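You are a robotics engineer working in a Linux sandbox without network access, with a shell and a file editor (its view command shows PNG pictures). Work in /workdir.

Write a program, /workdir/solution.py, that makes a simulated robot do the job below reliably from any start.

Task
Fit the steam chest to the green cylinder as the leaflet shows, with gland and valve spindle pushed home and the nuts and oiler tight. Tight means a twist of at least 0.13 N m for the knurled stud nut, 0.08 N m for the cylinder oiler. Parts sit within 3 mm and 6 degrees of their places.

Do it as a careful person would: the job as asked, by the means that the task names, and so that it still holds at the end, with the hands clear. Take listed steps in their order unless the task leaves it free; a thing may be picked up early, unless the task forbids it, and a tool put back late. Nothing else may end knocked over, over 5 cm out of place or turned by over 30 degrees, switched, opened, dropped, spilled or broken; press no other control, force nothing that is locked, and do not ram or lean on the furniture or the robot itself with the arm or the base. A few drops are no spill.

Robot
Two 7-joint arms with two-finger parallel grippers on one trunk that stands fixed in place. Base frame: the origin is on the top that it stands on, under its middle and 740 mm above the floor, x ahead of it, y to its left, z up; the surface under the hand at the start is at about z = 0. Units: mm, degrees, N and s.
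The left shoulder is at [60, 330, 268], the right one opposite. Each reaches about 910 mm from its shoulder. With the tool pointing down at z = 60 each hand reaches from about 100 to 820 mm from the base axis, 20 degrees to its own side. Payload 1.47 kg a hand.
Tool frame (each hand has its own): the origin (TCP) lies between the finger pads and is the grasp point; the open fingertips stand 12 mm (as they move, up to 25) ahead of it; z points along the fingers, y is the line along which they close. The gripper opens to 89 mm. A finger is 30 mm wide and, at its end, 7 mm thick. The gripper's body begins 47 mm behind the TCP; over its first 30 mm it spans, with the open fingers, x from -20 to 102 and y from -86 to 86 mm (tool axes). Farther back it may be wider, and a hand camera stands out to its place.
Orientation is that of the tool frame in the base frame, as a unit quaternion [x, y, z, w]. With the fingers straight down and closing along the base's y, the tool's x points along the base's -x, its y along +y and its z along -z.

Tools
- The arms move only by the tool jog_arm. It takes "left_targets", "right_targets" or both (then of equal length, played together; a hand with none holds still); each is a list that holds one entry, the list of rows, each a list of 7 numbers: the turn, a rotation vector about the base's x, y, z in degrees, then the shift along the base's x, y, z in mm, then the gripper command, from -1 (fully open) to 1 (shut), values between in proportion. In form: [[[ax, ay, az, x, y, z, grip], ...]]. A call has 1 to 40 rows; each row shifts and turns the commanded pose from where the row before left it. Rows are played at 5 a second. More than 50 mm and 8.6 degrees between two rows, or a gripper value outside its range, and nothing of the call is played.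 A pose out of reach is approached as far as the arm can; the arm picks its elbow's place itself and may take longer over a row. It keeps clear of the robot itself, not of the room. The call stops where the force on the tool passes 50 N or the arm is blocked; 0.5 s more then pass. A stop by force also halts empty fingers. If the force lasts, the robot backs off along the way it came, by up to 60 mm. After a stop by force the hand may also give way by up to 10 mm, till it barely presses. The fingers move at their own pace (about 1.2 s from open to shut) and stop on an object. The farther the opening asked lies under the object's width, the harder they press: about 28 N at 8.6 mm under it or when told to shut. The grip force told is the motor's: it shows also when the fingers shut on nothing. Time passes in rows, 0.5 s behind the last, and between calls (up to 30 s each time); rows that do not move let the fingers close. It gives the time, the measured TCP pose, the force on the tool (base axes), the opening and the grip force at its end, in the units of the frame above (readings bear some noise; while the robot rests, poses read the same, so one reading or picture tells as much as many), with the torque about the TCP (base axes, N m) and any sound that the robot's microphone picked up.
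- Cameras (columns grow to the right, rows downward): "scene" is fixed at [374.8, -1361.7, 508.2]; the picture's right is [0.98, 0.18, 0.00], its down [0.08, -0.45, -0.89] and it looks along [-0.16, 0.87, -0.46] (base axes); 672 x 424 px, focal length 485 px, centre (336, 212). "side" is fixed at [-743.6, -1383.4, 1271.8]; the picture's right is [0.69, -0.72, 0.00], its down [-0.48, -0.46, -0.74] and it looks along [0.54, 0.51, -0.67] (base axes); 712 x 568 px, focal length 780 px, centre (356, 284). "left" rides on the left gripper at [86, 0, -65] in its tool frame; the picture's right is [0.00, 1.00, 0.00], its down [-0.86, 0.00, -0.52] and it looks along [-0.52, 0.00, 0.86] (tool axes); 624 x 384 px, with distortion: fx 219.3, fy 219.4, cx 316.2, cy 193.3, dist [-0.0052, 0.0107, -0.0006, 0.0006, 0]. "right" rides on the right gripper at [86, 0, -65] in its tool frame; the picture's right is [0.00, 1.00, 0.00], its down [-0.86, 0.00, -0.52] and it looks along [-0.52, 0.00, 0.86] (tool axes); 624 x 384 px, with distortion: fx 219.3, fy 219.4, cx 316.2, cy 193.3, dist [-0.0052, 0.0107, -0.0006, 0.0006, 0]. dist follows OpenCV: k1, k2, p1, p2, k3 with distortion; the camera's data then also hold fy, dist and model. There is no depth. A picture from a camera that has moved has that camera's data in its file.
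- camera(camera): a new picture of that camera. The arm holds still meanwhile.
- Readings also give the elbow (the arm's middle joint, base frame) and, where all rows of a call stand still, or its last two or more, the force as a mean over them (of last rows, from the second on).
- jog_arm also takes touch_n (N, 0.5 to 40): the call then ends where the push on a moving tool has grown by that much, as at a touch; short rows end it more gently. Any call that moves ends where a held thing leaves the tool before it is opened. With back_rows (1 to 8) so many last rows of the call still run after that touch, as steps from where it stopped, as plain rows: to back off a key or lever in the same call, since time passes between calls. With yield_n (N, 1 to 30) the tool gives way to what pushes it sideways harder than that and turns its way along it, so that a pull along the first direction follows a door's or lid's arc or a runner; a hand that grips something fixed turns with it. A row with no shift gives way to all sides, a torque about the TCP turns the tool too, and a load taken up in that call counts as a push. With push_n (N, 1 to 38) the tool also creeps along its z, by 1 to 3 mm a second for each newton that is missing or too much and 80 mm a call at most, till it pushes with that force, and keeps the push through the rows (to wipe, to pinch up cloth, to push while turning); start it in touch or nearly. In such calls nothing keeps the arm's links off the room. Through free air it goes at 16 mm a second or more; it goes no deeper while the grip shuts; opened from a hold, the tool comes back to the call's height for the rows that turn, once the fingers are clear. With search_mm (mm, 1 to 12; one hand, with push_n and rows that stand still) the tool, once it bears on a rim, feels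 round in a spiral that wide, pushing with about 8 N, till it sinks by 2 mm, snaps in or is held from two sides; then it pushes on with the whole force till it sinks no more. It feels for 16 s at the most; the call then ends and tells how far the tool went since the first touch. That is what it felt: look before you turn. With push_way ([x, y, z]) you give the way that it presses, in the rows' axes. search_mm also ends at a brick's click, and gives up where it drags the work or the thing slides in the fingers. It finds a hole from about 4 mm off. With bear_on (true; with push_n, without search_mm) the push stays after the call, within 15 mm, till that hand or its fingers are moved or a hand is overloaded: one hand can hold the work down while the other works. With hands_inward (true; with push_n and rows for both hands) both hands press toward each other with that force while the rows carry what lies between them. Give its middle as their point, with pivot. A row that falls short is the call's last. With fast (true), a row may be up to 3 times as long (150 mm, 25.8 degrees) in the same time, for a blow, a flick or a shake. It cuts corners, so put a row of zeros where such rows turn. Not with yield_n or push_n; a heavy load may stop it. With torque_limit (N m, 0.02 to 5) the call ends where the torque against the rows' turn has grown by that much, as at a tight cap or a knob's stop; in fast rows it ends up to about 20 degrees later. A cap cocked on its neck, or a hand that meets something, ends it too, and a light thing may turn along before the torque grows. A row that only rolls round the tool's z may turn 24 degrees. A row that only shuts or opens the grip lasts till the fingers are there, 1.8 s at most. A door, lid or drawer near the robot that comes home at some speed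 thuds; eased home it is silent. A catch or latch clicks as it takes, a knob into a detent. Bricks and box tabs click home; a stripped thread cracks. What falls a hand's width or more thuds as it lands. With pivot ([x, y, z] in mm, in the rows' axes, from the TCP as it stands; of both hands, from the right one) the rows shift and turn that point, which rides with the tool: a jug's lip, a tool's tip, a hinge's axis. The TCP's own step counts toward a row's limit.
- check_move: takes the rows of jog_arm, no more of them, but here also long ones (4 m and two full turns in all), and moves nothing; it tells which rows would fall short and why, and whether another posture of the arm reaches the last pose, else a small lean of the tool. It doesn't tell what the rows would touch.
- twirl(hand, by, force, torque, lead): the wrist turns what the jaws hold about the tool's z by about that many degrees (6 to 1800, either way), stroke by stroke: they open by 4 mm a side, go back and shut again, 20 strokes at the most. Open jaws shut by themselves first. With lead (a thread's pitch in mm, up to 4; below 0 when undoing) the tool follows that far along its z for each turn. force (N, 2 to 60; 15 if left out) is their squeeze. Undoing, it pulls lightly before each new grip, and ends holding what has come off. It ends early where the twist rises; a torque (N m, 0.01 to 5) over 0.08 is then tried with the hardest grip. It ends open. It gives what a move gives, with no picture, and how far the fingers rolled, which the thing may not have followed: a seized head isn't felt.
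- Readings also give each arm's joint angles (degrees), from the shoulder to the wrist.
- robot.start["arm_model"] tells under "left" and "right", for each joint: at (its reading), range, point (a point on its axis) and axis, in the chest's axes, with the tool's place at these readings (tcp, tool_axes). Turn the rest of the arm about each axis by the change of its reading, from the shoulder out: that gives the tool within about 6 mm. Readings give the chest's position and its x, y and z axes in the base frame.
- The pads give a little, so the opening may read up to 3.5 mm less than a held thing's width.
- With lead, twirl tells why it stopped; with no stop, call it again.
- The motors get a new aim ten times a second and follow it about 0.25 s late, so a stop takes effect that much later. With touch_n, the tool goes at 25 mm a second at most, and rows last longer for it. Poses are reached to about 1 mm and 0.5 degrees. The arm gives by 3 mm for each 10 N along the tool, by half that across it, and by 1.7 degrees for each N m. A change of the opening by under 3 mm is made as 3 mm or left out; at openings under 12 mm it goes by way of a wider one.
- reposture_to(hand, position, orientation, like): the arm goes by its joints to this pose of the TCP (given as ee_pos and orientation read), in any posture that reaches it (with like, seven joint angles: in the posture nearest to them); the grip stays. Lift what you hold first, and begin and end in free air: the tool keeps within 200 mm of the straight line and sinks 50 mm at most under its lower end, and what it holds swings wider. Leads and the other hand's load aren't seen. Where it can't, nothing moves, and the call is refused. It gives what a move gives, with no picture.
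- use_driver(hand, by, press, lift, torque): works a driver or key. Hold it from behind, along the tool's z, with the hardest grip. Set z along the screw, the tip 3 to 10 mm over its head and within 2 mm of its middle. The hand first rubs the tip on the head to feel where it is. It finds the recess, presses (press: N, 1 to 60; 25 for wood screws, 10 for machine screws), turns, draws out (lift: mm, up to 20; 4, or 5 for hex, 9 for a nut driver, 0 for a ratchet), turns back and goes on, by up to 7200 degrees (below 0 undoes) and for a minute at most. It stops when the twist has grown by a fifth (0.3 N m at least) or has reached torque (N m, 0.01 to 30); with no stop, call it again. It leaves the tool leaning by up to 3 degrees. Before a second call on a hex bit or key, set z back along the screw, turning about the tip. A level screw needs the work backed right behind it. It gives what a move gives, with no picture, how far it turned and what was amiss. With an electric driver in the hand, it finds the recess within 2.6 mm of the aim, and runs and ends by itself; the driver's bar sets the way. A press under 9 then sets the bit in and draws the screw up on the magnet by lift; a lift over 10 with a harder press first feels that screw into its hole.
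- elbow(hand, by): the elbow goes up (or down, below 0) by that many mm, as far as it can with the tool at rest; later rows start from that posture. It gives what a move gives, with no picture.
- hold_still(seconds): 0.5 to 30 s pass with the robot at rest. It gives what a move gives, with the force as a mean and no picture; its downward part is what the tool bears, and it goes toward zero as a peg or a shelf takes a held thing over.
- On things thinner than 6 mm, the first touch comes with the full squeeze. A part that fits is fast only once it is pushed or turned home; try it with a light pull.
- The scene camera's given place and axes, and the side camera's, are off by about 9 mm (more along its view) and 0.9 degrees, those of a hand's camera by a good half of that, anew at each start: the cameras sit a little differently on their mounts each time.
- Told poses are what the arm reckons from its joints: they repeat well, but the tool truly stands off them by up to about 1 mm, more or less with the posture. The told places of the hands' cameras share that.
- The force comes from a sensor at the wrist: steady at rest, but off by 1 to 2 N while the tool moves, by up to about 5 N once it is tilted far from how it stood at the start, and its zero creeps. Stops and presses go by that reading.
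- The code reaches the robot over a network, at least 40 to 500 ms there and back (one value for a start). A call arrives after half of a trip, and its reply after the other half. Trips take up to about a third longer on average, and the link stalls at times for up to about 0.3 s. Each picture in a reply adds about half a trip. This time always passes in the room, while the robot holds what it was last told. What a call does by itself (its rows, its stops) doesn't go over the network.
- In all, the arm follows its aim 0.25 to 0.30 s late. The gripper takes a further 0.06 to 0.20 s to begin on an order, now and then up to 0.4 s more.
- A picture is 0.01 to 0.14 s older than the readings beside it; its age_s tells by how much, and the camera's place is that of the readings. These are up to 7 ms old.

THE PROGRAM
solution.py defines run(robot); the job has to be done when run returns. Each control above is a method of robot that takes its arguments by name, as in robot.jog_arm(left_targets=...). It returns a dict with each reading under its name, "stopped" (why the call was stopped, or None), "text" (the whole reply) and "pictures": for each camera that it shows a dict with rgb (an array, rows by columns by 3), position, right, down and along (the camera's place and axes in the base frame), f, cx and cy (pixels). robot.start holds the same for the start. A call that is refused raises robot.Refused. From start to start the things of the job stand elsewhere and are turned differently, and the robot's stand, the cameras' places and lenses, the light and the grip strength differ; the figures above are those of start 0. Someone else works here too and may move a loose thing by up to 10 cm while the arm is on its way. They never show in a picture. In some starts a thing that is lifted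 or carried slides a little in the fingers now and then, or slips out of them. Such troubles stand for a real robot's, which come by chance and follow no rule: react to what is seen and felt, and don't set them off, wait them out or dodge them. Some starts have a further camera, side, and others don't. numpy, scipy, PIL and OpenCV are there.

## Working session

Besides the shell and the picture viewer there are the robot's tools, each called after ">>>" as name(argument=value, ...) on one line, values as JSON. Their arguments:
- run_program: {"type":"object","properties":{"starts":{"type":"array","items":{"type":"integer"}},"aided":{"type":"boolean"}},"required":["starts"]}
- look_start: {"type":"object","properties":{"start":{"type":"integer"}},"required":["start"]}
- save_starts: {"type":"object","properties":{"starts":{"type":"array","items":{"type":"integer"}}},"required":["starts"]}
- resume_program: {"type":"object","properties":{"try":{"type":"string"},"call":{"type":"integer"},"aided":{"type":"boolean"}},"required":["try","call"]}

Start 0 reads:
clock: 0.0
left_ee_pos: [523.8, -20.5, 285.8]
left_orientation: [0.0, 1.0, 0.0, 0.0]
left_force: [0.0, 0.0, 0.0]
left_wrist_torque: [0.0, 0.0, 0.0]
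left_width: 88.8
left_grasp_force: 0.3
left_joint angles: [26.2, 21.6, 14.0, 79.9, -5.2, 79.1, -139.7]
left_elbow: [194.0, 250.0, 521.9]
right_ee_pos: [68.4, -730.4, 298.8]
right_orientation: [0.0, 1.0, 0.0, 0.0]
right_force: [0.0, 0.0, 0.0]
right_wrist_torque: [0.0, 0.0, 0.0]
right_width: 88.8
right_grasp_force: 0.0
right_joint angles: [-87.5, -15.2, -1.2, 121.0, -0.3, 74.2, 91.5]
right_elbow: [58.1, -304.2, 565.1]
chest position: [0.1, 0.1, 267.9]
chest axes: [[1.0, 0.0, 0.0], [0.0, 1.0, 0.0], [0.0, 0.0, 1.0]]
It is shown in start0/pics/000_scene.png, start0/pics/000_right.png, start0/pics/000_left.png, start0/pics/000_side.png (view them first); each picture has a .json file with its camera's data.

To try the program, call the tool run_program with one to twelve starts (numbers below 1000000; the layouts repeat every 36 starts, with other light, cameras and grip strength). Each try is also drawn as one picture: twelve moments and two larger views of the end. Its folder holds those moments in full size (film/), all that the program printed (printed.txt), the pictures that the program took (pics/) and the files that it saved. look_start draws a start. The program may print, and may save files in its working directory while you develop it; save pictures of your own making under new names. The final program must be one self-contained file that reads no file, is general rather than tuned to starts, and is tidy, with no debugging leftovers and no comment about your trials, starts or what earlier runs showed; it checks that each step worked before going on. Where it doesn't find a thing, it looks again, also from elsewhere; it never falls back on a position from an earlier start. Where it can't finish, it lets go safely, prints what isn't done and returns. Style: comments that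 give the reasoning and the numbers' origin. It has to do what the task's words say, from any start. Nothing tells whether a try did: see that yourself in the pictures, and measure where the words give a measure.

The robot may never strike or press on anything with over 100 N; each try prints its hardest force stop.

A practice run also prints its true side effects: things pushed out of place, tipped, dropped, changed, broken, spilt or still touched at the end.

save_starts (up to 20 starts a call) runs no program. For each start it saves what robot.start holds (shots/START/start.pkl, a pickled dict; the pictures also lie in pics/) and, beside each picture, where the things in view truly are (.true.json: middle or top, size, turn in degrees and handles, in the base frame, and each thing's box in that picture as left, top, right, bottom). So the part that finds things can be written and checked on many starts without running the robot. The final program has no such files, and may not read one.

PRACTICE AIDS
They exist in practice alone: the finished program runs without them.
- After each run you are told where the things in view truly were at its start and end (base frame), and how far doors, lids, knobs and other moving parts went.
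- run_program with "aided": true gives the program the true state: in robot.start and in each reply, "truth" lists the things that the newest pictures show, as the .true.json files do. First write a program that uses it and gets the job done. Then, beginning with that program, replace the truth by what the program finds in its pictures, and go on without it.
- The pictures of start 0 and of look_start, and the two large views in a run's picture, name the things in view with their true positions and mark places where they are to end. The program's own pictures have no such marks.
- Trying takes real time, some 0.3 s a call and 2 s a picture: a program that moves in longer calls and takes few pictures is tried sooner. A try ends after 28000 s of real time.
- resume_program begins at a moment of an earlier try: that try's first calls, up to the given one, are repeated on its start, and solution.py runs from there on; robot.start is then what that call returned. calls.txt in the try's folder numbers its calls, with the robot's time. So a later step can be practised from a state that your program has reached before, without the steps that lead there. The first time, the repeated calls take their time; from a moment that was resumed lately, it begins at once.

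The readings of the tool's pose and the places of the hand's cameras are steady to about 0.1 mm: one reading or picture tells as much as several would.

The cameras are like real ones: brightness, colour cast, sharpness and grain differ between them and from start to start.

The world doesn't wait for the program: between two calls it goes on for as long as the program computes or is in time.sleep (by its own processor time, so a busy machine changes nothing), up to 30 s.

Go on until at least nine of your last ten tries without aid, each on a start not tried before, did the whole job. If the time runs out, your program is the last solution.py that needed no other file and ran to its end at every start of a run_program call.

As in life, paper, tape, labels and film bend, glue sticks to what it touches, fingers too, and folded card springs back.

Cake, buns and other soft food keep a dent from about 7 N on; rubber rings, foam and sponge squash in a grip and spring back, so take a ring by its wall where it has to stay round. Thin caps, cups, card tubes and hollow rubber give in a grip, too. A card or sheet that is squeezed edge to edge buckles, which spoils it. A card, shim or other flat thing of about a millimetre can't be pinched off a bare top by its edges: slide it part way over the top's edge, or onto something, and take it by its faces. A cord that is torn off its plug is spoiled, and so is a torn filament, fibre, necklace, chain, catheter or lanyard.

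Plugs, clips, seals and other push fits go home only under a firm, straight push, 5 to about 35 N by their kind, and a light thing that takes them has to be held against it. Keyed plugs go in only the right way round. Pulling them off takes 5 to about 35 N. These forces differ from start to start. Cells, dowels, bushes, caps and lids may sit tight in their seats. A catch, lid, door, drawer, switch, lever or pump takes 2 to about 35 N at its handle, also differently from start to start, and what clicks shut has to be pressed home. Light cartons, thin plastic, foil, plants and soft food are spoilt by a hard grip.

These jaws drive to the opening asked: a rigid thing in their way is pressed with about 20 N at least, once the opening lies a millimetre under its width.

```bash
cd /workdir; ls -laR . | head -50; cat start0/pics/*.json; nproc; free -g
```

```text
.:
total 16
drwxr-xr-x  4 agent agent 4096 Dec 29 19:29 .
drwxr-xr-x 22 root  root  4096 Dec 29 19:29 ..
drwxr-xr-x  2 agent agent 4096 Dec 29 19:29 pics
drwxr-xr-x  3 agent agent 4096 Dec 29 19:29 start0

./pics:
total 8
drwxr-xr-x 2 agent agent 4096 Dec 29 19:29 .
drwxr-xr-x 4 agent agent 4096 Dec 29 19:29 ..

./start0:
total 12
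drwxr-xr-x 3 agent agent 4096 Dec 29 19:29 .
drwxr-xr-x 4 agent agent 4096 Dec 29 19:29 ..
drwxr-xr-x 2 agent agent 4096 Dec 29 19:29 pics

./start0/pics:
total 1588
drwxr-xr-x 2 agent agent   4096 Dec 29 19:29 .
drwxr-xr-x 3 agent agent   4096 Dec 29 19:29 ..
-rw-r--r-- 1 agent agent    273 Jan  1  1970 000_left.json
-rw-r--r-- 1 agent agent 315840 Jan  1  1970 000_left.png
-rw-r--r-- 1 agent agent    273 Jan  1  1970 000_right.json
-rw-r--r-- 1 agent agent 314325 Jan  1  1970 000_right.png
-rw-r--r-- 1 agent agent    195 Jan  1  1970 000_scene.json
-rw-r--r-- 1 agent agent 367827 Jan  1  1970 000_scene.png
-rw-r--r-- 1 agent agent    198 Jan  1  1970 000_side.json
-rw-r--r-- 1 agent agent 595931 Jan  1  1970 000_side.png
{"position": [438.2, -19.5, 350.3], "right": [0.0012, 1.0, -0.0008], "down": [0.8561, -0.0006, 0.5168], "along": [0.5168, -0.0013, -0.8561], "f": 219.3, "cx": 316.2, "cy": 193.3, "fy": 219.4, "dist": [-0.0052, 0.0107, -0.0006, 0.0006, 0], "model": "radial", "age_s": 0.019}{"position": [-18.3, -731.3, 363.9], "right": [0.0007, 1.0, -0.001], "down": [0.8558, -0.0001, 0.5174], "along": [0.5174, -0.0013, -0.8558], "f": 219.3, "cx": 316.2, "cy": 193.3, "fy": 219.4, "dist": [-0.0052, 0.0107, -0.0006, 0.0006, 0], "model": "radial", "age_s": 0.021}{"position": [374.8, -1361.7, 508.2], "right": [0.983, 0.1835, 0.0], "down": [0.0841, -0.4506, -0.8887], "along": [-0.1631, 0.8736, -0.4584], "f": 485.4, "cx": 336.0, "cy": 212.0, "age_s": 0.099}{"position": [-743.6, -1383.4, 1271.8], "right": [0.6899, -0.7239, 0.0], "down": [-0.4845, -0.4618, -0.743], "along": [0.5378, 0.5126, -0.6693], "f": 780.3, "cx": 356.0, "cy": 284.0, "age_s": 0.073}2
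               total        used        free      shared  buff/cache   available
Mem:               3           0           3           0           0           3
Swap:              0           0           0
```

View /workdir/start0/pics/000_scene.png

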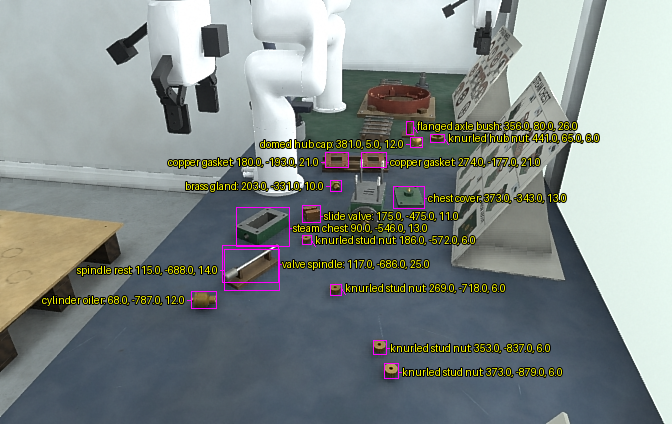

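View /workdir/start0/pics/000_left.png

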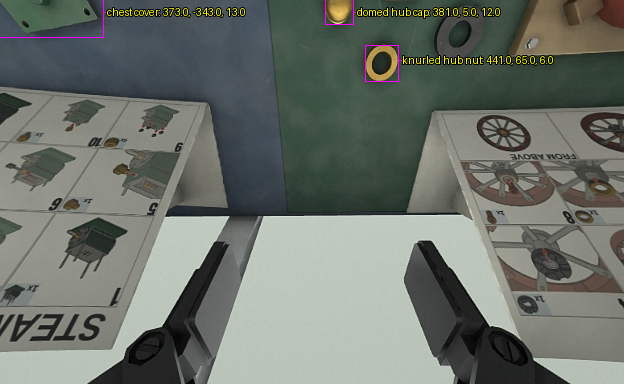

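View /workdir/start0/pics/000_right.png

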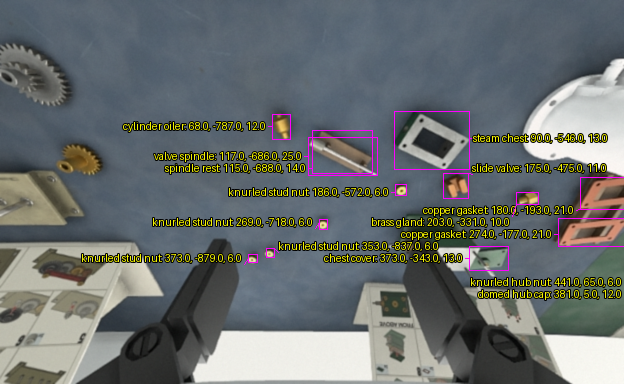

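View /workdir/start0/pics/000_side.png

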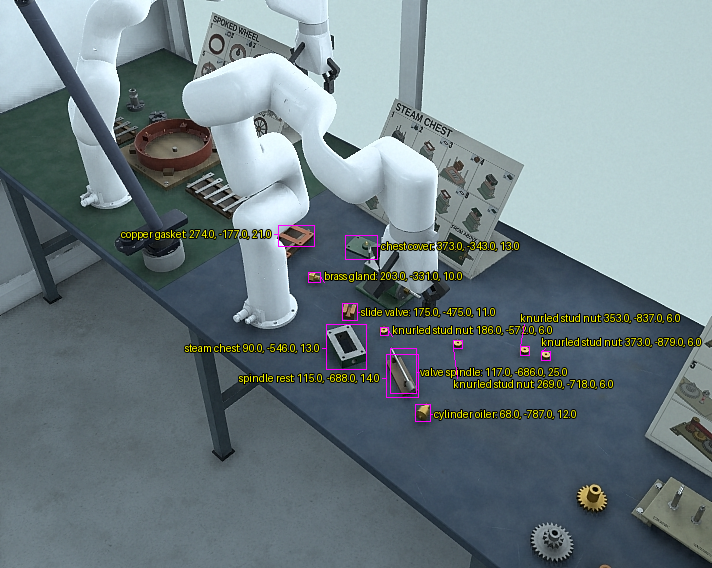

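>>> save_starts(starts=[0,1,2,3,4,5,6,7,8,9,10,11,12,13,14,15,16,17,18,19])

```text
shots/0: start.pkl, pics/000_scene.true.json, pics/000_right.true.json, pics/000_left.true.json, pics/000_side.true.json
shots/1: start.pkl, pics/000_scene.true.json, pics/000_right.true.json, pics/000_left.true.json, pics/000_side.true.json
shots/2: start.pkl, pics/000_scene.true.json, pics/000_right.true.json, pics/000_left.true.json, pics/000_side.true.json
shots/3: start.pkl, pics/000_scene.true.json, pics/000_right.true.json, pics/000_left.true.json, pics/000_side.true.json
shots/4: start.pkl, pics/000_scene.true.json, pics/000_right.true.json, pics/000_left.true.json, pics/000_side.true.json
shots/5: start.pkl, pics/000_scene.true.json, pics/000_right.true.json, pics/000_left.true.json, pics/000_side.true.json
shots/6: start.pkl, pics/000_scene.true.json, pics/000_right.true.json, pics/000_left.true.json, pics/000_side.true.json
shots/7: start.pkl, pics/000_scene.true.json, pics/000_right.true.json, pics/000_left.true.json, pics/000_side.true.json
shots/8: start.pkl, pics/000_scene.true.json, pics/000_right.true.json, pics/000_left.true.json, pics/000_side.true.json
shots/9: start.pkl, pics/000_scene.true.json, pics/000_right.true.json, pics/000_left.true.json, pics/000_side.true.json
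shots/10: start.pkl, pics/000_scene.true.json, pics/000_right.true.json, pics/000_left.true.json, pics/000_side.true.json
shots/11: start.pkl, pics/000_scene.true.json, pics/000_right.true.json, pics/000_left.true.json, pics/000_side.true.json
shots/12: start.pkl, pics/000_scene.true.json, pics/000_right.true.json, pics/000_left.true.json, pics/000_side.true.json
shots/13: start.pkl, pics/000_scene.true.json, pics/000_right.true.json, pics/000_left.true.json, pics/000_side.true.json
shots/14: start.pkl, pics/000_scene.true.json, pics/000_right.true.json, pics/000_left.true.json, pics/000_side.true.json
shots/15: start.pkl, pics/000_scene.true.json, pics/000_right.true.json, pics/000_left.true.json, pics/000_side.true.json
shots/16: start.pkl, pics/000_scene.true.json, pics/000_right.true.json, pics/000_left.true.json, pics/000_side.true.json
shots/17: start.pkl, pics/000_scene.true.json, pics/000_right.true.json, pics/000_left.true.json, pics/000_side.true.json
shots/18: start.pkl, pics/000_scene.true.json, pics/000_right.true.json, pics/000_left.true.json, pics/000_side.true.json
shots/19: start.pkl, pics/000_scene.true.json, pics/000_right.true.json, pics/000_left.true.json, pics/000_side.true.json
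```

>>> look_start(start=1)

```text
clock: 0.0
left_ee_pos: [359.4, 291.4, 316.1]
left_orientation: [-0.001, 1.0, 0.0, 0.0]
left_force: [0.0, 0.0, 0.0]
left_wrist_torque: [0.0, 0.0, 0.0]
left_width: 88.8
left_grasp_force: 0.1
left_joint angles: [62.5, -47.5, -36.6, 131.9, -26.1, 89.4, -143.8]
left_elbow: [1.0, 511.0, 496.9]
right_ee_pos: [389.9, -34.5, 335.0]
right_orientation: [0.0, 1.0, 0.0, 0.0]
right_force: [0.0, 0.0, 0.0]
right_wrist_torque: [0.0, 0.0, 0.0]
right_width: 88.8
right_grasp_force: 0.2
right_joint angles: [38.8, -7.0, 2.8, 107.1, 0.4, 80.0, -138.5]
right_elbow: [70.9, -318.1, 565.1]
chest position: [-0.1, -0.0, 267.9]
chest axes: [[1.0, 0.0004, 0.0], [-0.0004, 1.0, 0.0], [0.0, 0.0, 1.0]]
pictures: runs/002_start1/pics/000_scene.png, runs/002_start1/pics/000_right.png, runs/002_start1/pics/000_left.png, runs/002_start1/pics/000_side.png
```

```bash
cd /workdir; python3 -c "
import json,pickle
for c in ['scene','right','left','side']:
    print(c); 
    for t in json.load(open(f'shots/0/pics/000_{c}.true.json')): print('  ',t)
s=pickle.load(open('shots/0/start.pkl','rb'))
for k,v in s.items():
    if k!='pictures': print(k,v)
print({k:{a:(b if a!='rgb' else b.shape) for a,b in v.items()} for k,v in s['pictures'].items()})
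"; python3 -V; pip list 2>/dev/null
```

```text
scene
   time_s
   things
right
   time_s
   things
left
   time_s
   things
side
   time_s
   things
stopped None
text clock: 0.0
left_ee_pos: [523.8, -20.5, 285.8]
left_orientation: [0.0, 1.0, 0.0, 0.0]
left_force: [0.0, 0.0, 0.0]
left_wrist_torque: [0.0, 0.0, 0.0]
left_width: 88.8
left_grasp_force: 0.3
left_joint angles: [26.2, 21.6, 14.0, 79.9, -5.2, 79.1, -139.7]
left_elbow: [194.0, 250.0, 521.9]
right_ee_pos: [68.4, -730.4, 298.8]
right_orientation: [0.0, 1.0, 0.0, 0.0]
right_force: [0.0, 0.0, 0.0]
right_wrist_torque: [0.0, 0.0, 0.0]
right_width: 88.8
right_grasp_force: 0.0
right_joint angles: [-87.5, -15.2, -1.2, 121.0, -0.3, 74.2, 91.5]
right_elbow: [58.1, -304.2, 565.1]
chest position: [0.1, 0.1, 267.9]
chest axes: [[1.0, 0.0, 0.0], [0.0, 1.0, 0.0], [0.0, 0.0, 1.0]]
clock 0.0
left_ee_pos [523.8, -20.5, 285.8]
left_orientation [0.0, 1.0, 0.0, 0.0]
left_force [0.0, 0.0, 0.0]
left_wrist_torque [0.0, 0.0, 0.0]
left_width 88.8
left_grasp_force 0.3
left_joint angles [26.2, 21.6, 14.0, 79.9, -5.2, 79.1, -139.7]
left_elbow [194.0, 250.0, 521.9]
right_ee_pos [68.4, -730.4, 298.8]
right_orientation [0.0, 1.0, 0.0, 0.0]
right_force [0.0, 0.0, 0.0]
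right_wrist_torque [0.0, 0.0, 0.0]
right_width 88.8
right_grasp_force 0.0
right_joint angles [-87.5, -15.2, -1.2, 121.0, -0.3, 74.2, 91.5]
right_elbow [58.1, -304.2, 565.1]
chest position [0.1, 0.1, 267.9]
chest axes [[1.0, 0.0, 0.0], [0.0, 1.0, 0.0], [0.0, 0.0, 1.0]]
arm_model {'left': {'at': [26.22, 21.59, 14.01, 79.93, -5.21, 79.14, -139.75], 'range': [[-175.0, 175.0], [-116.0, 118.0], [-175.0, 175.0], [-3.0, 181.0], [-175.0, 175.0], [-95.0, 178.0], [-175.0, 175.0]], 'point': [[60.0, 330.0, 0.0], [60.0, 330.0, 0.0], [156.7, 282.4, 272.5], [193.6, 250.0, 253.7], [465.9, 28.6, 264.8], [465.9, 28.6, 264.8], [523.8, -20.5, 167.8]], 'axis': [[0.0, 0.0, -1.0], [0.4418, 0.8971, 0.0], [-0.33, 0.1625, -0.9299], [0.6307, 0.7709, -0.0891], [-0.7493, 0.6348, 0.1889], [0.6464, 0.763, 0.0001], [0.0004, -0.0004, 1.0]], 'slides': [False, False, False, False, False, False, False], 'tcp': [523.8, -20.5, 18.0], 'tool_axes': [[-1.0, 0.0003, 0.0004], [0.0003, 1.0, 0.0004], [-0.0004, 0.0004, -1.0]]}, 'right': {'at': [-87.52, -15.21, -1.15, 121.02, -0.3, 74.19, 91.47], 'range': [[-175.0, 175.0], [-116.0, 118.0], [-175.0, 175.0], [-3.0, 181.0], [-175.0, 175.0], [-95.0, 178.0], [-175.0, 175.0]], 'point': [[60.0, -330.0, 0.0], [60.0, -330.0, 0.0], [56.7, -253.2, 282.8], [57.8, -303.9, 296.5], [66.3, -654.4, 277.8], [66.3, -654.4, 277.8], [68.2, -730.4, 180.8]], 'axis': [[0.0, 0.0, 1.0], [0.9991, 0.0433, 0.0], [-0.0114, 0.262, 0.965], [0.9997, 0.0239, 0.0053], [0.0244, -0.9618, -0.2725], [0.9997, 0.0253, 0.0002], [0.0002, 0.0002, -1.0]], 'slides': [False, False, False, False, False, False, False], 'tcp': [68.3, -730.4, 31.0], 'tool_axes': [[-1.0, 0.0004, -0.0002], [0.0004, 1.0, 0.0002], [0.0002, 0.0002, -1.0]]}}
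{'scene': {'position': array([  374.8, -1361.7,   508.2]), 'right': array([0.983 , 0.1835, 0.    ]), 'down': array([ 0.0841, -0.4506, -0.8887]), 'along': array([-0.1631,  0.8736, -0.4584]), 'f': 485.4, 'cx': 336.0, 'cy': 212.0, 'age_s': 0.099, 'rgb': (424, 672, 3)}, 'right': {'position': array([ -18.3, -731.3,  363.9]), 'right': array([ 7.e-04,  1.e+00, -1.e-03]), 'down': array([ 8.558e-01, -1.000e-04,  5.174e-01]), 'along': array([ 0.5174, -0.0013, -0.8558]), 'f': 219.3, 'cx': 316.2, 'cy': 193.3, 'fy': 219.4, 'dist': array([-0.0052,  0.0107, -0.0006,  0.0006,  0.    ]), 'model': 'radial', 'age_s': 0.021, 'rgb': (384, 624, 3)}, 'left': {'position': array([438.2, -19.5, 350.3]), 'right': array([ 1.2e-03,  1.0e+00, -8.0e-04]), 'down': array([ 8.561e-01, -6.000e-04,  5.168e-01]), 'along': array([ 0.5168, -0.0013, -0.8561]), 'f': 219.3, 'cx': 316.2, 'cy': 193.3, 'fy': 219.4, 'dist': array([-0.0052,  0.0107, -0.0006,  0.0006,  0.    ]), 'model': 'radial', 'age_s': 0.019, 'rgb': (384, 624, 3)}, 'side': {'position': array([ -743.6, -1383.4,  1271.8]), 'right': array([ 0.6899, -0.7239,  0.    ]), 'down': array([-0.4845, -0.4618, -0.743 ]), 'along': array([ 0.5378,  0.5126, -0.6693]), 'f': 780.3, 'cx': 356.0, 'cy': 284.0, 'age_s': 0.073, 'rgb': (568, 712, 3)}}
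Python 3.13.15
```

View /workdir/runs/002_start1/pics/000_scene.png

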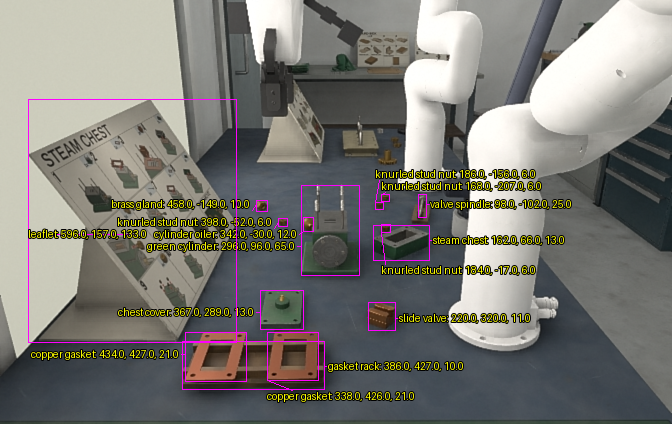

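View /workdir/runs/002_start1/pics/000_side.png

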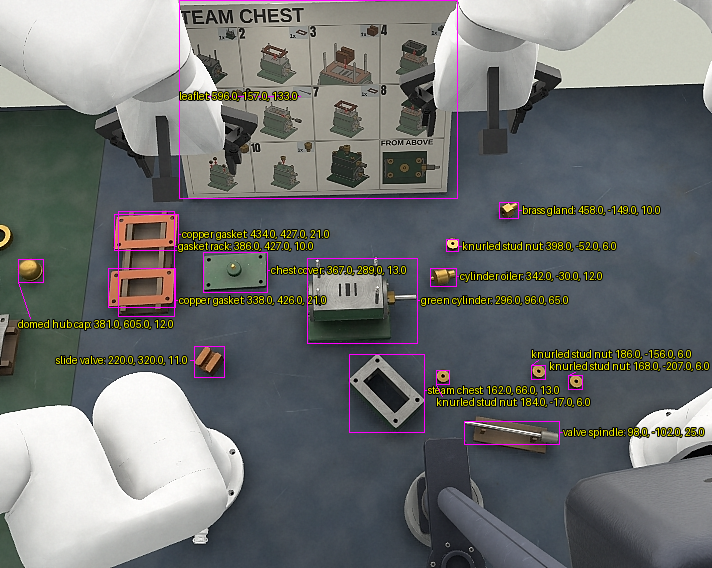

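```bash
cd /workdir; python3 -c "
import json,pickle
for c in ['scene','right','left','side']:
    print(c); 
    for t in json.load(open(f'shots/1/pics/000_{c}.true.json'))['things']: print('  ',t)
"; python3 -c "
import numpy, scipy, cv2, PIL; print(numpy.__version__, scipy.__version__, cv2.__version__, PIL.__version__)
try:
    import matplotlib; print(matplotlib.__version__)
except Exception as e: print(e)
"; which gcc g++ cc
```

```text
scene
   {'name': 'copper gasket', 'centre': [338.0, 426.0, 21.0], 'size': [96.0, 58.0, 2.0], 'yaw': -89.0, 'tilt': 0, 'foot_top_z': [20.0, 22.0], 'box': [267, 332, 318, 380]}
   {'name': 'steam chest', 'centre': [162.0, 66.0, 13.0], 'size': [96.0, 58.0, 26.0], 'yaw': 41.0, 'tilt': 0, 'foot_top_z': [0.0, 26.0], 'box': [373, 225, 429, 260]}
   {'name': 'slide valve', 'centre': [220.0, 320.0, 11.0], 'size': [30.0, 28.0, 22.0], 'yaw': -33.0, 'tilt': 0, 'foot_top_z': [0.0, 22.0], 'box': [368, 302, 395, 330]}
   {'name': 'brass gland', 'centre': [458.0, -149.0, 10.0], 'size': [26.0, 23.0, 20.0], 'yaw': 120.0, 'tilt': 0, 'foot_top_z': [0.0, 20.0], 'box': [256, 200, 267, 211]}
   {'name': 'valve spindle', 'centre': [98.0, -102.0, 25.0], 'size': [128.0, 15.0, 15.0], 'yaw': -102.0, 'tilt': 15, 'foot_top_z': [16.0, 34.0], 'box': [418, 194, 426, 217]}
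   {'name': 'copper gasket', 'centre': [434.0, 427.0, 21.0], 'size': [96.0, 58.0, 2.0], 'yaw': -89.0, 'tilt': 0, 'foot_top_z': [20.0, 22.0], 'box': [185, 332, 246, 381]}
   {'name': 'chest cover', 'centre': [367.0, 289.0, 13.0], 'size': [96.0, 58.0, 26.0], 'yaw': -88.0, 'tilt': 0, 'foot_top_z': [0.0, 26.0], 'box': [260, 290, 303, 329]}
   {'name': 'cylinder oiler', 'centre': [342.0, -30.0, 12.0], 'size': [26.0, 26.0, 38.0], 'yaw': -76.0, 'tilt': 86, 'foot_top_z': [-2.0, 27.0], 'box': [303, 217, 313, 231]}
   {'name': 'knurled stud nut', 'centre': [398.0, -52.0, 6.0], 'size': [18.0, 18.0, 12.0], 'yaw': -10.0, 'tilt': 0, 'foot_top_z': [0.0, 12.0], 'box': [278, 218, 287, 226]}
   {'name': 'knurled stud nut', 'centre': [168.0, -207.0, 6.0], 'size': [18.0, 18.0, 12.0], 'yaw': 66.0, 'tilt': 0, 'foot_top_z': [0.0, 12.0], 'box': [381, 194, 389, 201]}
   {'name': 'knurled stud nut', 'centre': [186.0, -156.0, 6.0], 'size': [18.0, 18.0, 12.0], 'yaw': -127.0, 'tilt': 0, 'foot_top_z': [0.0, 12.0], 'box': [375, 202, 383, 209]}
   {'name': 'knurled stud nut', 'centre': [184.0, -17.0, 6.0], 'size': [18.0, 18.0, 12.0], 'yaw': 116.0, 'tilt': 0, 'foot_top_z': [0.0, 12.0], 'box': [381, 224, 390, 232]}
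   {'name': 'green cylinder', 'centre': [296.0, 96.0, 65.0], 'size': [162.0, 100.0, 130.0], 'yaw': -90.0, 'tilt': 0, 'foot_top_z': [0.0, 130.0], 'box': [301, 185, 359, 275]}
   {'name': 'gasket rack', 'centre': [386.0, 427.0, 10.0], 'size': [75.0, 170.0, 20.0], 'yaw': -89.0, 'tilt': 0, 'foot_top_z': [0.0, 20.0], 'box': [182, 341, 324, 389]}
   {'name': 'leaflet', 'centre': [596.0, 157.0, 133.0], 'size': [420.0, 193.0, 265.0], 'yaw': -91.0, 'tilt': 0, 'foot_top_z': [0.0, 265.0], 'box': [28, 99, 236, 342]}
   {'name': 'domed hub cap', 'centre': [381.0, 605.0, 12.0], 'size': [32.0, 32.0, 23.0], 'yaw': -90.0, 'tilt': 0, 'foot_top_z': [0.0, 23.0]}
right
   {'name': 'copper gasket', 'centre': [338.0, 426.0, 21.0], 'size': [96.0, 58.0, 2.0], 'yaw': -89.0, 'tilt': 0, 'foot_top_z': [20.0, 22.0], 'box': [568, 63, 648, 110]}
   {'name': 'steam chest', 'centre': [162.0, 66.0, 13.0], 'size': [96.0, 58.0, 26.0], 'yaw': 41.0, 'tilt': 0, 'foot_top_z': [0.0, 26.0]}
   {'name': 'slide valve', 'centre': [220.0, 320.0, 11.0], 'size': [30.0, 28.0, 22.0], 'yaw': -33.0, 'tilt': 0, 'foot_top_z': [0.0, 22.0], 'box': [563, -10, 605, 8]}
   {'name': 'brass gland', 'centre': [458.0, -149.0, 10.0], 'size': [26.0, 23.0, 20.0], 'yaw': 120.0, 'tilt': 0, 'foot_top_z': [0.0, 20.0], 'box': [246, 150, 262, 164]}
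   {'name': 'valve spindle', 'centre': [98.0, -102.0, 25.0], 'size': [128.0, 15.0, 15.0], 'yaw': -102.0, 'tilt': 15, 'foot_top_z': [16.0, 34.0]}
   {'name': 'copper gasket', 'centre': [434.0, 427.0, 21.0], 'size': [96.0, 58.0, 2.0], 'yaw': -89.0, 'tilt': 0, 'foot_top_z': [20.0, 22.0], 'box': [536, 131, 614, 165]}
   {'name': 'chest cover', 'centre': [367.0, 289.0, 13.0], 'size': [96.0, 58.0, 26.0], 'yaw': -88.0, 'tilt': 0, 'foot_top_z': [0.0, 26.0], 'box': [469, 87, 544, 126]}
   {'name': 'cylinder oiler', 'centre': [342.0, -30.0, 12.0], 'size': [26.0, 26.0, 38.0], 'yaw': -76.0, 'tilt': 86, 'foot_top_z': [-2.0, 27.0], 'box': [304, 80, 328, 100]}
   {'name': 'knurled stud nut', 'centre': [398.0, -52.0, 6.0], 'size': [18.0, 18.0, 12.0], 'yaw': -10.0, 'tilt': 0, 'foot_top_z': [0.0, 12.0], 'box': [299, 120, 309, 131]}
   {'name': 'knurled stud nut', 'centre': [168.0, -207.0, 6.0], 'size': [18.0, 18.0, 12.0], 'yaw': 66.0, 'tilt': 0, 'foot_top_z': [0.0, 12.0]}
   {'name': 'knurled stud nut', 'centre': [186.0, -156.0, 6.0], 'size': [18.0, 18.0, 12.0], 'yaw': -127.0, 'tilt': 0, 'foot_top_z': [0.0, 12.0]}
   {'name': 'knurled stud nut', 'centre': [184.0, -17.0, 6.0], 'size': [18.0, 18.0, 12.0], 'yaw': 116.0, 'tilt': 0, 'foot_top_z': [0.0, 12.0]}
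   {'name': 'green cylinder', 'centre': [296.0, 96.0, 65.0], 'size': [162.0, 100.0, 130.0], 'yaw': -90.0, 'tilt': 0, 'foot_top_z': [0.0, 130.0], 'box': [349, 13, 509, 94]}
   {'name': 'gasket rack', 'centre': [386.0, 427.0, 10.0], 'size': [75.0, 170.0, 20.0], 'yaw': -89.0, 'tilt': 0, 'foot_top_z': [0.0, 20.0], 'box': [530, 56, 649, 168]}
   {'name': 'leaflet', 'centre': [596.0, 157.0, 133.0], 'size': [420.0, 193.0, 265.0], 'yaw': -91.0, 'tilt': 0, 'foot_top_z': [0.0, 265.0], 'box': [298, 175, 620, 372]}
   {'name': 'domed hub cap', 'centre': [381.0, 605.0, 12.0], 'size': [32.0, 32.0, 23.0], 'yaw': -90.0, 'tilt': 0, 'foot_top_z': [0.0, 23.0]}
left
   {'name': 'copper gasket', 'centre': [338.0, 426.0, 21.0], 'size': [96.0, 58.0, 2.0], 'yaw': -89.0, 'tilt': 0, 'foot_top_z': [20.0, 22.0], 'box': [373, 85, 445, 127]}
   {'name': 'steam chest', 'centre': [162.0, 66.0, 13.0], 'size': [96.0, 58.0, 26.0], 'yaw': 41.0, 'tilt': 0, 'foot_top_z': [0.0, 26.0], 'box': [138, -3, 159, 4]}
   {'name': 'slide valve', 'centre': [220.0, 320.0, 11.0], 'size': [30.0, 28.0, 22.0], 'yaw': -33.0, 'tilt': 0, 'foot_top_z': [0.0, 22.0], 'box': [326, -1, 359, 28]}
   {'name': 'brass gland', 'centre': [458.0, -149.0, 10.0], 'size': [26.0, 23.0, 20.0], 'yaw': 120.0, 'tilt': 0, 'foot_top_z': [0.0, 20.0], 'box': [71, 166, 91, 179]}
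   {'name': 'valve spindle', 'centre': [98.0, -102.0, 25.0], 'size': [128.0, 15.0, 15.0], 'yaw': -102.0, 'tilt': 15, 'foot_top_z': [16.0, 34.0]}
   {'name': 'copper gasket', 'centre': [434.0, 427.0, 21.0], 'size': [96.0, 58.0, 2.0], 'yaw': -89.0, 'tilt': 0, 'foot_top_z': [20.0, 22.0], 'box': [367, 149, 427, 180]}
   {'name': 'chest cover', 'centre': [367.0, 289.0, 13.0], 'size': [96.0, 58.0, 26.0], 'yaw': -88.0, 'tilt': 0, 'foot_top_z': [0.0, 26.0], 'box': [286, 104, 347, 142]}
   {'name': 'cylinder oiler', 'centre': [342.0, -30.0, 12.0], 'size': [26.0, 26.0, 38.0], 'yaw': -76.0, 'tilt': 86, 'foot_top_z': [-2.0, 27.0], 'box': [98, 97, 128, 116]}
   {'name': 'knurled stud nut', 'centre': [398.0, -52.0, 6.0], 'size': [18.0, 18.0, 12.0], 'yaw': -10.0, 'tilt': 0, 'foot_top_z': [0.0, 12.0], 'box': [111, 137, 127, 148]}
   {'name': 'knurled stud nut', 'centre': [168.0, -207.0, 6.0], 'size': [18.0, 18.0, 12.0], 'yaw': 66.0, 'tilt': 0, 'foot_top_z': [0.0, 12.0]}
   {'name': 'knurled stud nut', 'centre': [186.0, -156.0, 6.0], 'size': [18.0, 18.0, 12.0], 'yaw': -127.0, 'tilt': 0, 'foot_top_z': [0.0, 12.0]}
   {'name': 'knurled stud nut', 'centre': [184.0, -17.0, 6.0], 'size': [18.0, 18.0, 12.0], 'yaw': 116.0, 'tilt': 0, 'foot_top_z': [0.0, 12.0]}
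   {'name': 'green cylinder', 'centre': [296.0, 96.0, 65.0], 'size': [162.0, 100.0, 130.0], 'yaw': -90.0, 'tilt': 0, 'foot_top_z': [0.0, 130.0], 'box': [87, 31, 247, 110]}
   {'name': 'gasket rack', 'centre': [386.0, 427.0, 10.0], 'size': [75.0, 170.0, 20.0], 'yaw': -89.0, 'tilt': 0, 'foot_top_z': [0.0, 20.0], 'box': [370, 78, 434, 184]}
   {'name': 'leaflet', 'centre': [596.0, 157.0, 133.0], 'size': [420.0, 193.0, 265.0], 'yaw': -91.0, 'tilt': 0, 'foot_top_z': [0.0, 265.0], 'box': [48, 191, 375, 393]}
   {'name': 'domed hub cap', 'centre': [381.0, 605.0, 12.0], 'size': [32.0, 32.0, 23.0], 'yaw': -90.0, 'tilt': 0, 'foot_top_z': [0.0, 23.0], 'box': [493, 121, 522, 143]}
side
   {'name': 'copper gasket', 'centre': [338.0, 426.0, 21.0], 'size': [96.0, 58.0, 2.0], 'yaw': -89.0, 'tilt': 0, 'foot_top_z': [20.0, 22.0], 'box': [108, 268, 175, 307]}
   {'name': 'steam chest', 'centre': [162.0, 66.0, 13.0], 'size': [96.0, 58.0, 26.0], 'yaw': 41.0, 'tilt': 0, 'foot_top_z': [0.0, 26.0], 'box': [349, 354, 424, 432]}
   {'name': 'slide valve', 'centre': [220.0, 320.0, 11.0], 'size': [30.0, 28.0, 22.0], 'yaw': -33.0, 'tilt': 0, 'foot_top_z': [0.0, 22.0], 'box': [194, 346, 224, 377]}
   {'name': 'brass gland', 'centre': [458.0, -149.0, 10.0], 'size': [26.0, 23.0, 20.0], 'yaw': 120.0, 'tilt': 0, 'foot_top_z': [0.0, 20.0], 'box': [499, 202, 518, 218]}
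   {'name': 'valve spindle', 'centre': [98.0, -102.0, 25.0], 'size': [128.0, 15.0, 15.0], 'yaw': -102.0, 'tilt': 15, 'foot_top_z': [16.0, 34.0], 'box': [464, 421, 559, 444]}
   {'name': 'copper gasket', 'centre': [434.0, 427.0, 21.0], 'size': [96.0, 58.0, 2.0], 'yaw': -89.0, 'tilt': 0, 'foot_top_z': [20.0, 22.0], 'box': [114, 214, 178, 250]}
   {'name': 'chest cover', 'centre': [367.0, 289.0, 13.0], 'size': [96.0, 58.0, 26.0], 'yaw': -88.0, 'tilt': 0, 'foot_top_z': [0.0, 26.0], 'box': [203, 252, 267, 292]}
   {'name': 'cylinder oiler', 'centre': [342.0, -30.0, 12.0], 'size': [26.0, 26.0, 38.0], 'yaw': -76.0, 'tilt': 86, 'foot_top_z': [-2.0, 27.0], 'box': [430, 268, 456, 286]}
   {'name': 'knurled stud nut', 'centre': [398.0, -52.0, 6.0], 'size': [18.0, 18.0, 12.0], 'yaw': -10.0, 'tilt': 0, 'foot_top_z': [0.0, 12.0], 'box': [446, 239, 458, 251]}
   {'name': 'knurled stud nut', 'centre': [168.0, -207.0, 6.0], 'size': [18.0, 18.0, 12.0], 'yaw': 66.0, 'tilt': 0, 'foot_top_z': [0.0, 12.0], 'box': [568, 375, 582, 389]}
   {'name': 'knurled stud nut', 'centre': [186.0, -156.0, 6.0], 'size': [18.0, 18.0, 12.0], 'yaw': -127.0, 'tilt': 0, 'foot_top_z': [0.0, 12.0], 'box': [531, 365, 545, 379]}
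   {'name': 'knurled stud nut', 'centre': [184.0, -17.0, 6.0], 'size': [18.0, 18.0, 12.0], 'yaw': 116.0, 'tilt': 0, 'foot_top_z': [0.0, 12.0], 'box': [436, 370, 449, 384]}
   {'name': 'green cylinder', 'centre': [296.0, 96.0, 65.0], 'size': [162.0, 100.0, 130.0], 'yaw': -90.0, 'tilt': 0, 'foot_top_z': [0.0, 130.0], 'box': [307, 258, 417, 343]}
   {'name': 'gasket rack', 'centre': [386.0, 427.0, 10.0], 'size': [75.0, 170.0, 20.0], 'yaw': -89.0, 'tilt': 0, 'foot_top_z': [0.0, 20.0], 'box': [118, 211, 174, 316]}
   {'name': 'leaflet', 'centre': [596.0, 157.0, 133.0], 'size': [420.0, 193.0, 265.0], 'yaw': -91.0, 'tilt': 0, 'foot_top_z': [0.0, 265.0], 'box': [179, 0, 457, 198]}
   {'name': 'domed hub cap', 'centre': [381.0, 605.0, 12.0], 'size': [32.0, 32.0, 23.0], 'yaw': -90.0, 'tilt': 0, 'foot_top_z': [0.0, 23.0], 'box': [18, 259, 43, 282]}
2.3.5 1.16.1 4.12.0 12.3.0
No module named 'matplotlib'which: no gcc in (/usr/local/sbin:/usr/local/bin:/usr/sbin:/usr/bin:/sbin:/bin)
which: no g++ in (/usr/local/sbin:/usr/local/bin:/usr/sbin:/usr/bin:/sbin:/bin)
which: no cc in (/usr/local/sbin:/usr/local/bin:/usr/sbin:/usr/bin:/sbin:/bin)
```

>>> save_starts(starts=[20,21,22,23,24,25,26,27,28,29,30,31,32,33,34,35])

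```text
shots/20: start.pkl, pics/000_scene.true.json, pics/000_right.true.json, pics/000_left.true.json, pics/000_side.true.json
shots/21: start.pkl, pics/000_scene.true.json, pics/000_right.true.json, pics/000_left.true.json, pics/000_side.true.json
shots/22: start.pkl, pics/000_scene.true.json, pics/000_right.true.json, pics/000_left.true.json, pics/000_side.true.json
shots/23: start.pkl, pics/000_scene.true.json, pics/000_right.true.json, pics/000_left.true.json, pics/000_side.true.json
shots/24: start.pkl, pics/000_scene.true.json, pics/000_right.true.json, pics/000_left.true.json, pics/000_side.true.json
shots/25: start.pkl, pics/000_scene.true.json, pics/000_right.true.json, pics/000_left.true.json, pics/000_side.true.json
shots/26: start.pkl, pics/000_scene.true.json, pics/000_right.true.json, pics/000_left.true.json, pics/000_side.true.json
shots/27: start.pkl, pics/000_scene.true.json, pics/000_right.true.json, pics/000_left.true.json, pics/000_side.true.json
shots/28: start.pkl, pics/000_scene.true.json, pics/000_right.true.json, pics/000_left.true.json, pics/000_side.true.json
shots/29: start.pkl, pics/000_scene.true.json, pics/000_right.true.json, pics/000_left.true.json, pics/000_side.true.json
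shots/30: start.pkl, pics/000_scene.true.json, pics/000_right.true.json, pics/000_left.true.json, pics/000_side.true.json
shots/31: start.pkl, pics/000_scene.true.json, pics/000_right.true.json, pics/000_left.true.json, pics/000_side.true.json
shots/32: start.pkl, pics/000_scene.true.json, pics/000_right.true.json, pics/000_left.true.json, pics/000_side.true.json
shots/33: start.pkl, pics/000_scene.true.json, pics/000_right.true.json, pics/000_left.true.json, pics/000_side.true.json
shots/34: start.pkl, pics/000_scene.true.json, pics/000_right.true.json, pics/000_left.true.json, pics/000_side.true.json
shots/35: start.pkl, pics/000_scene.true.json, pics/000_right.true.json, pics/000_left.true.json, pics/000_side.true.json
```

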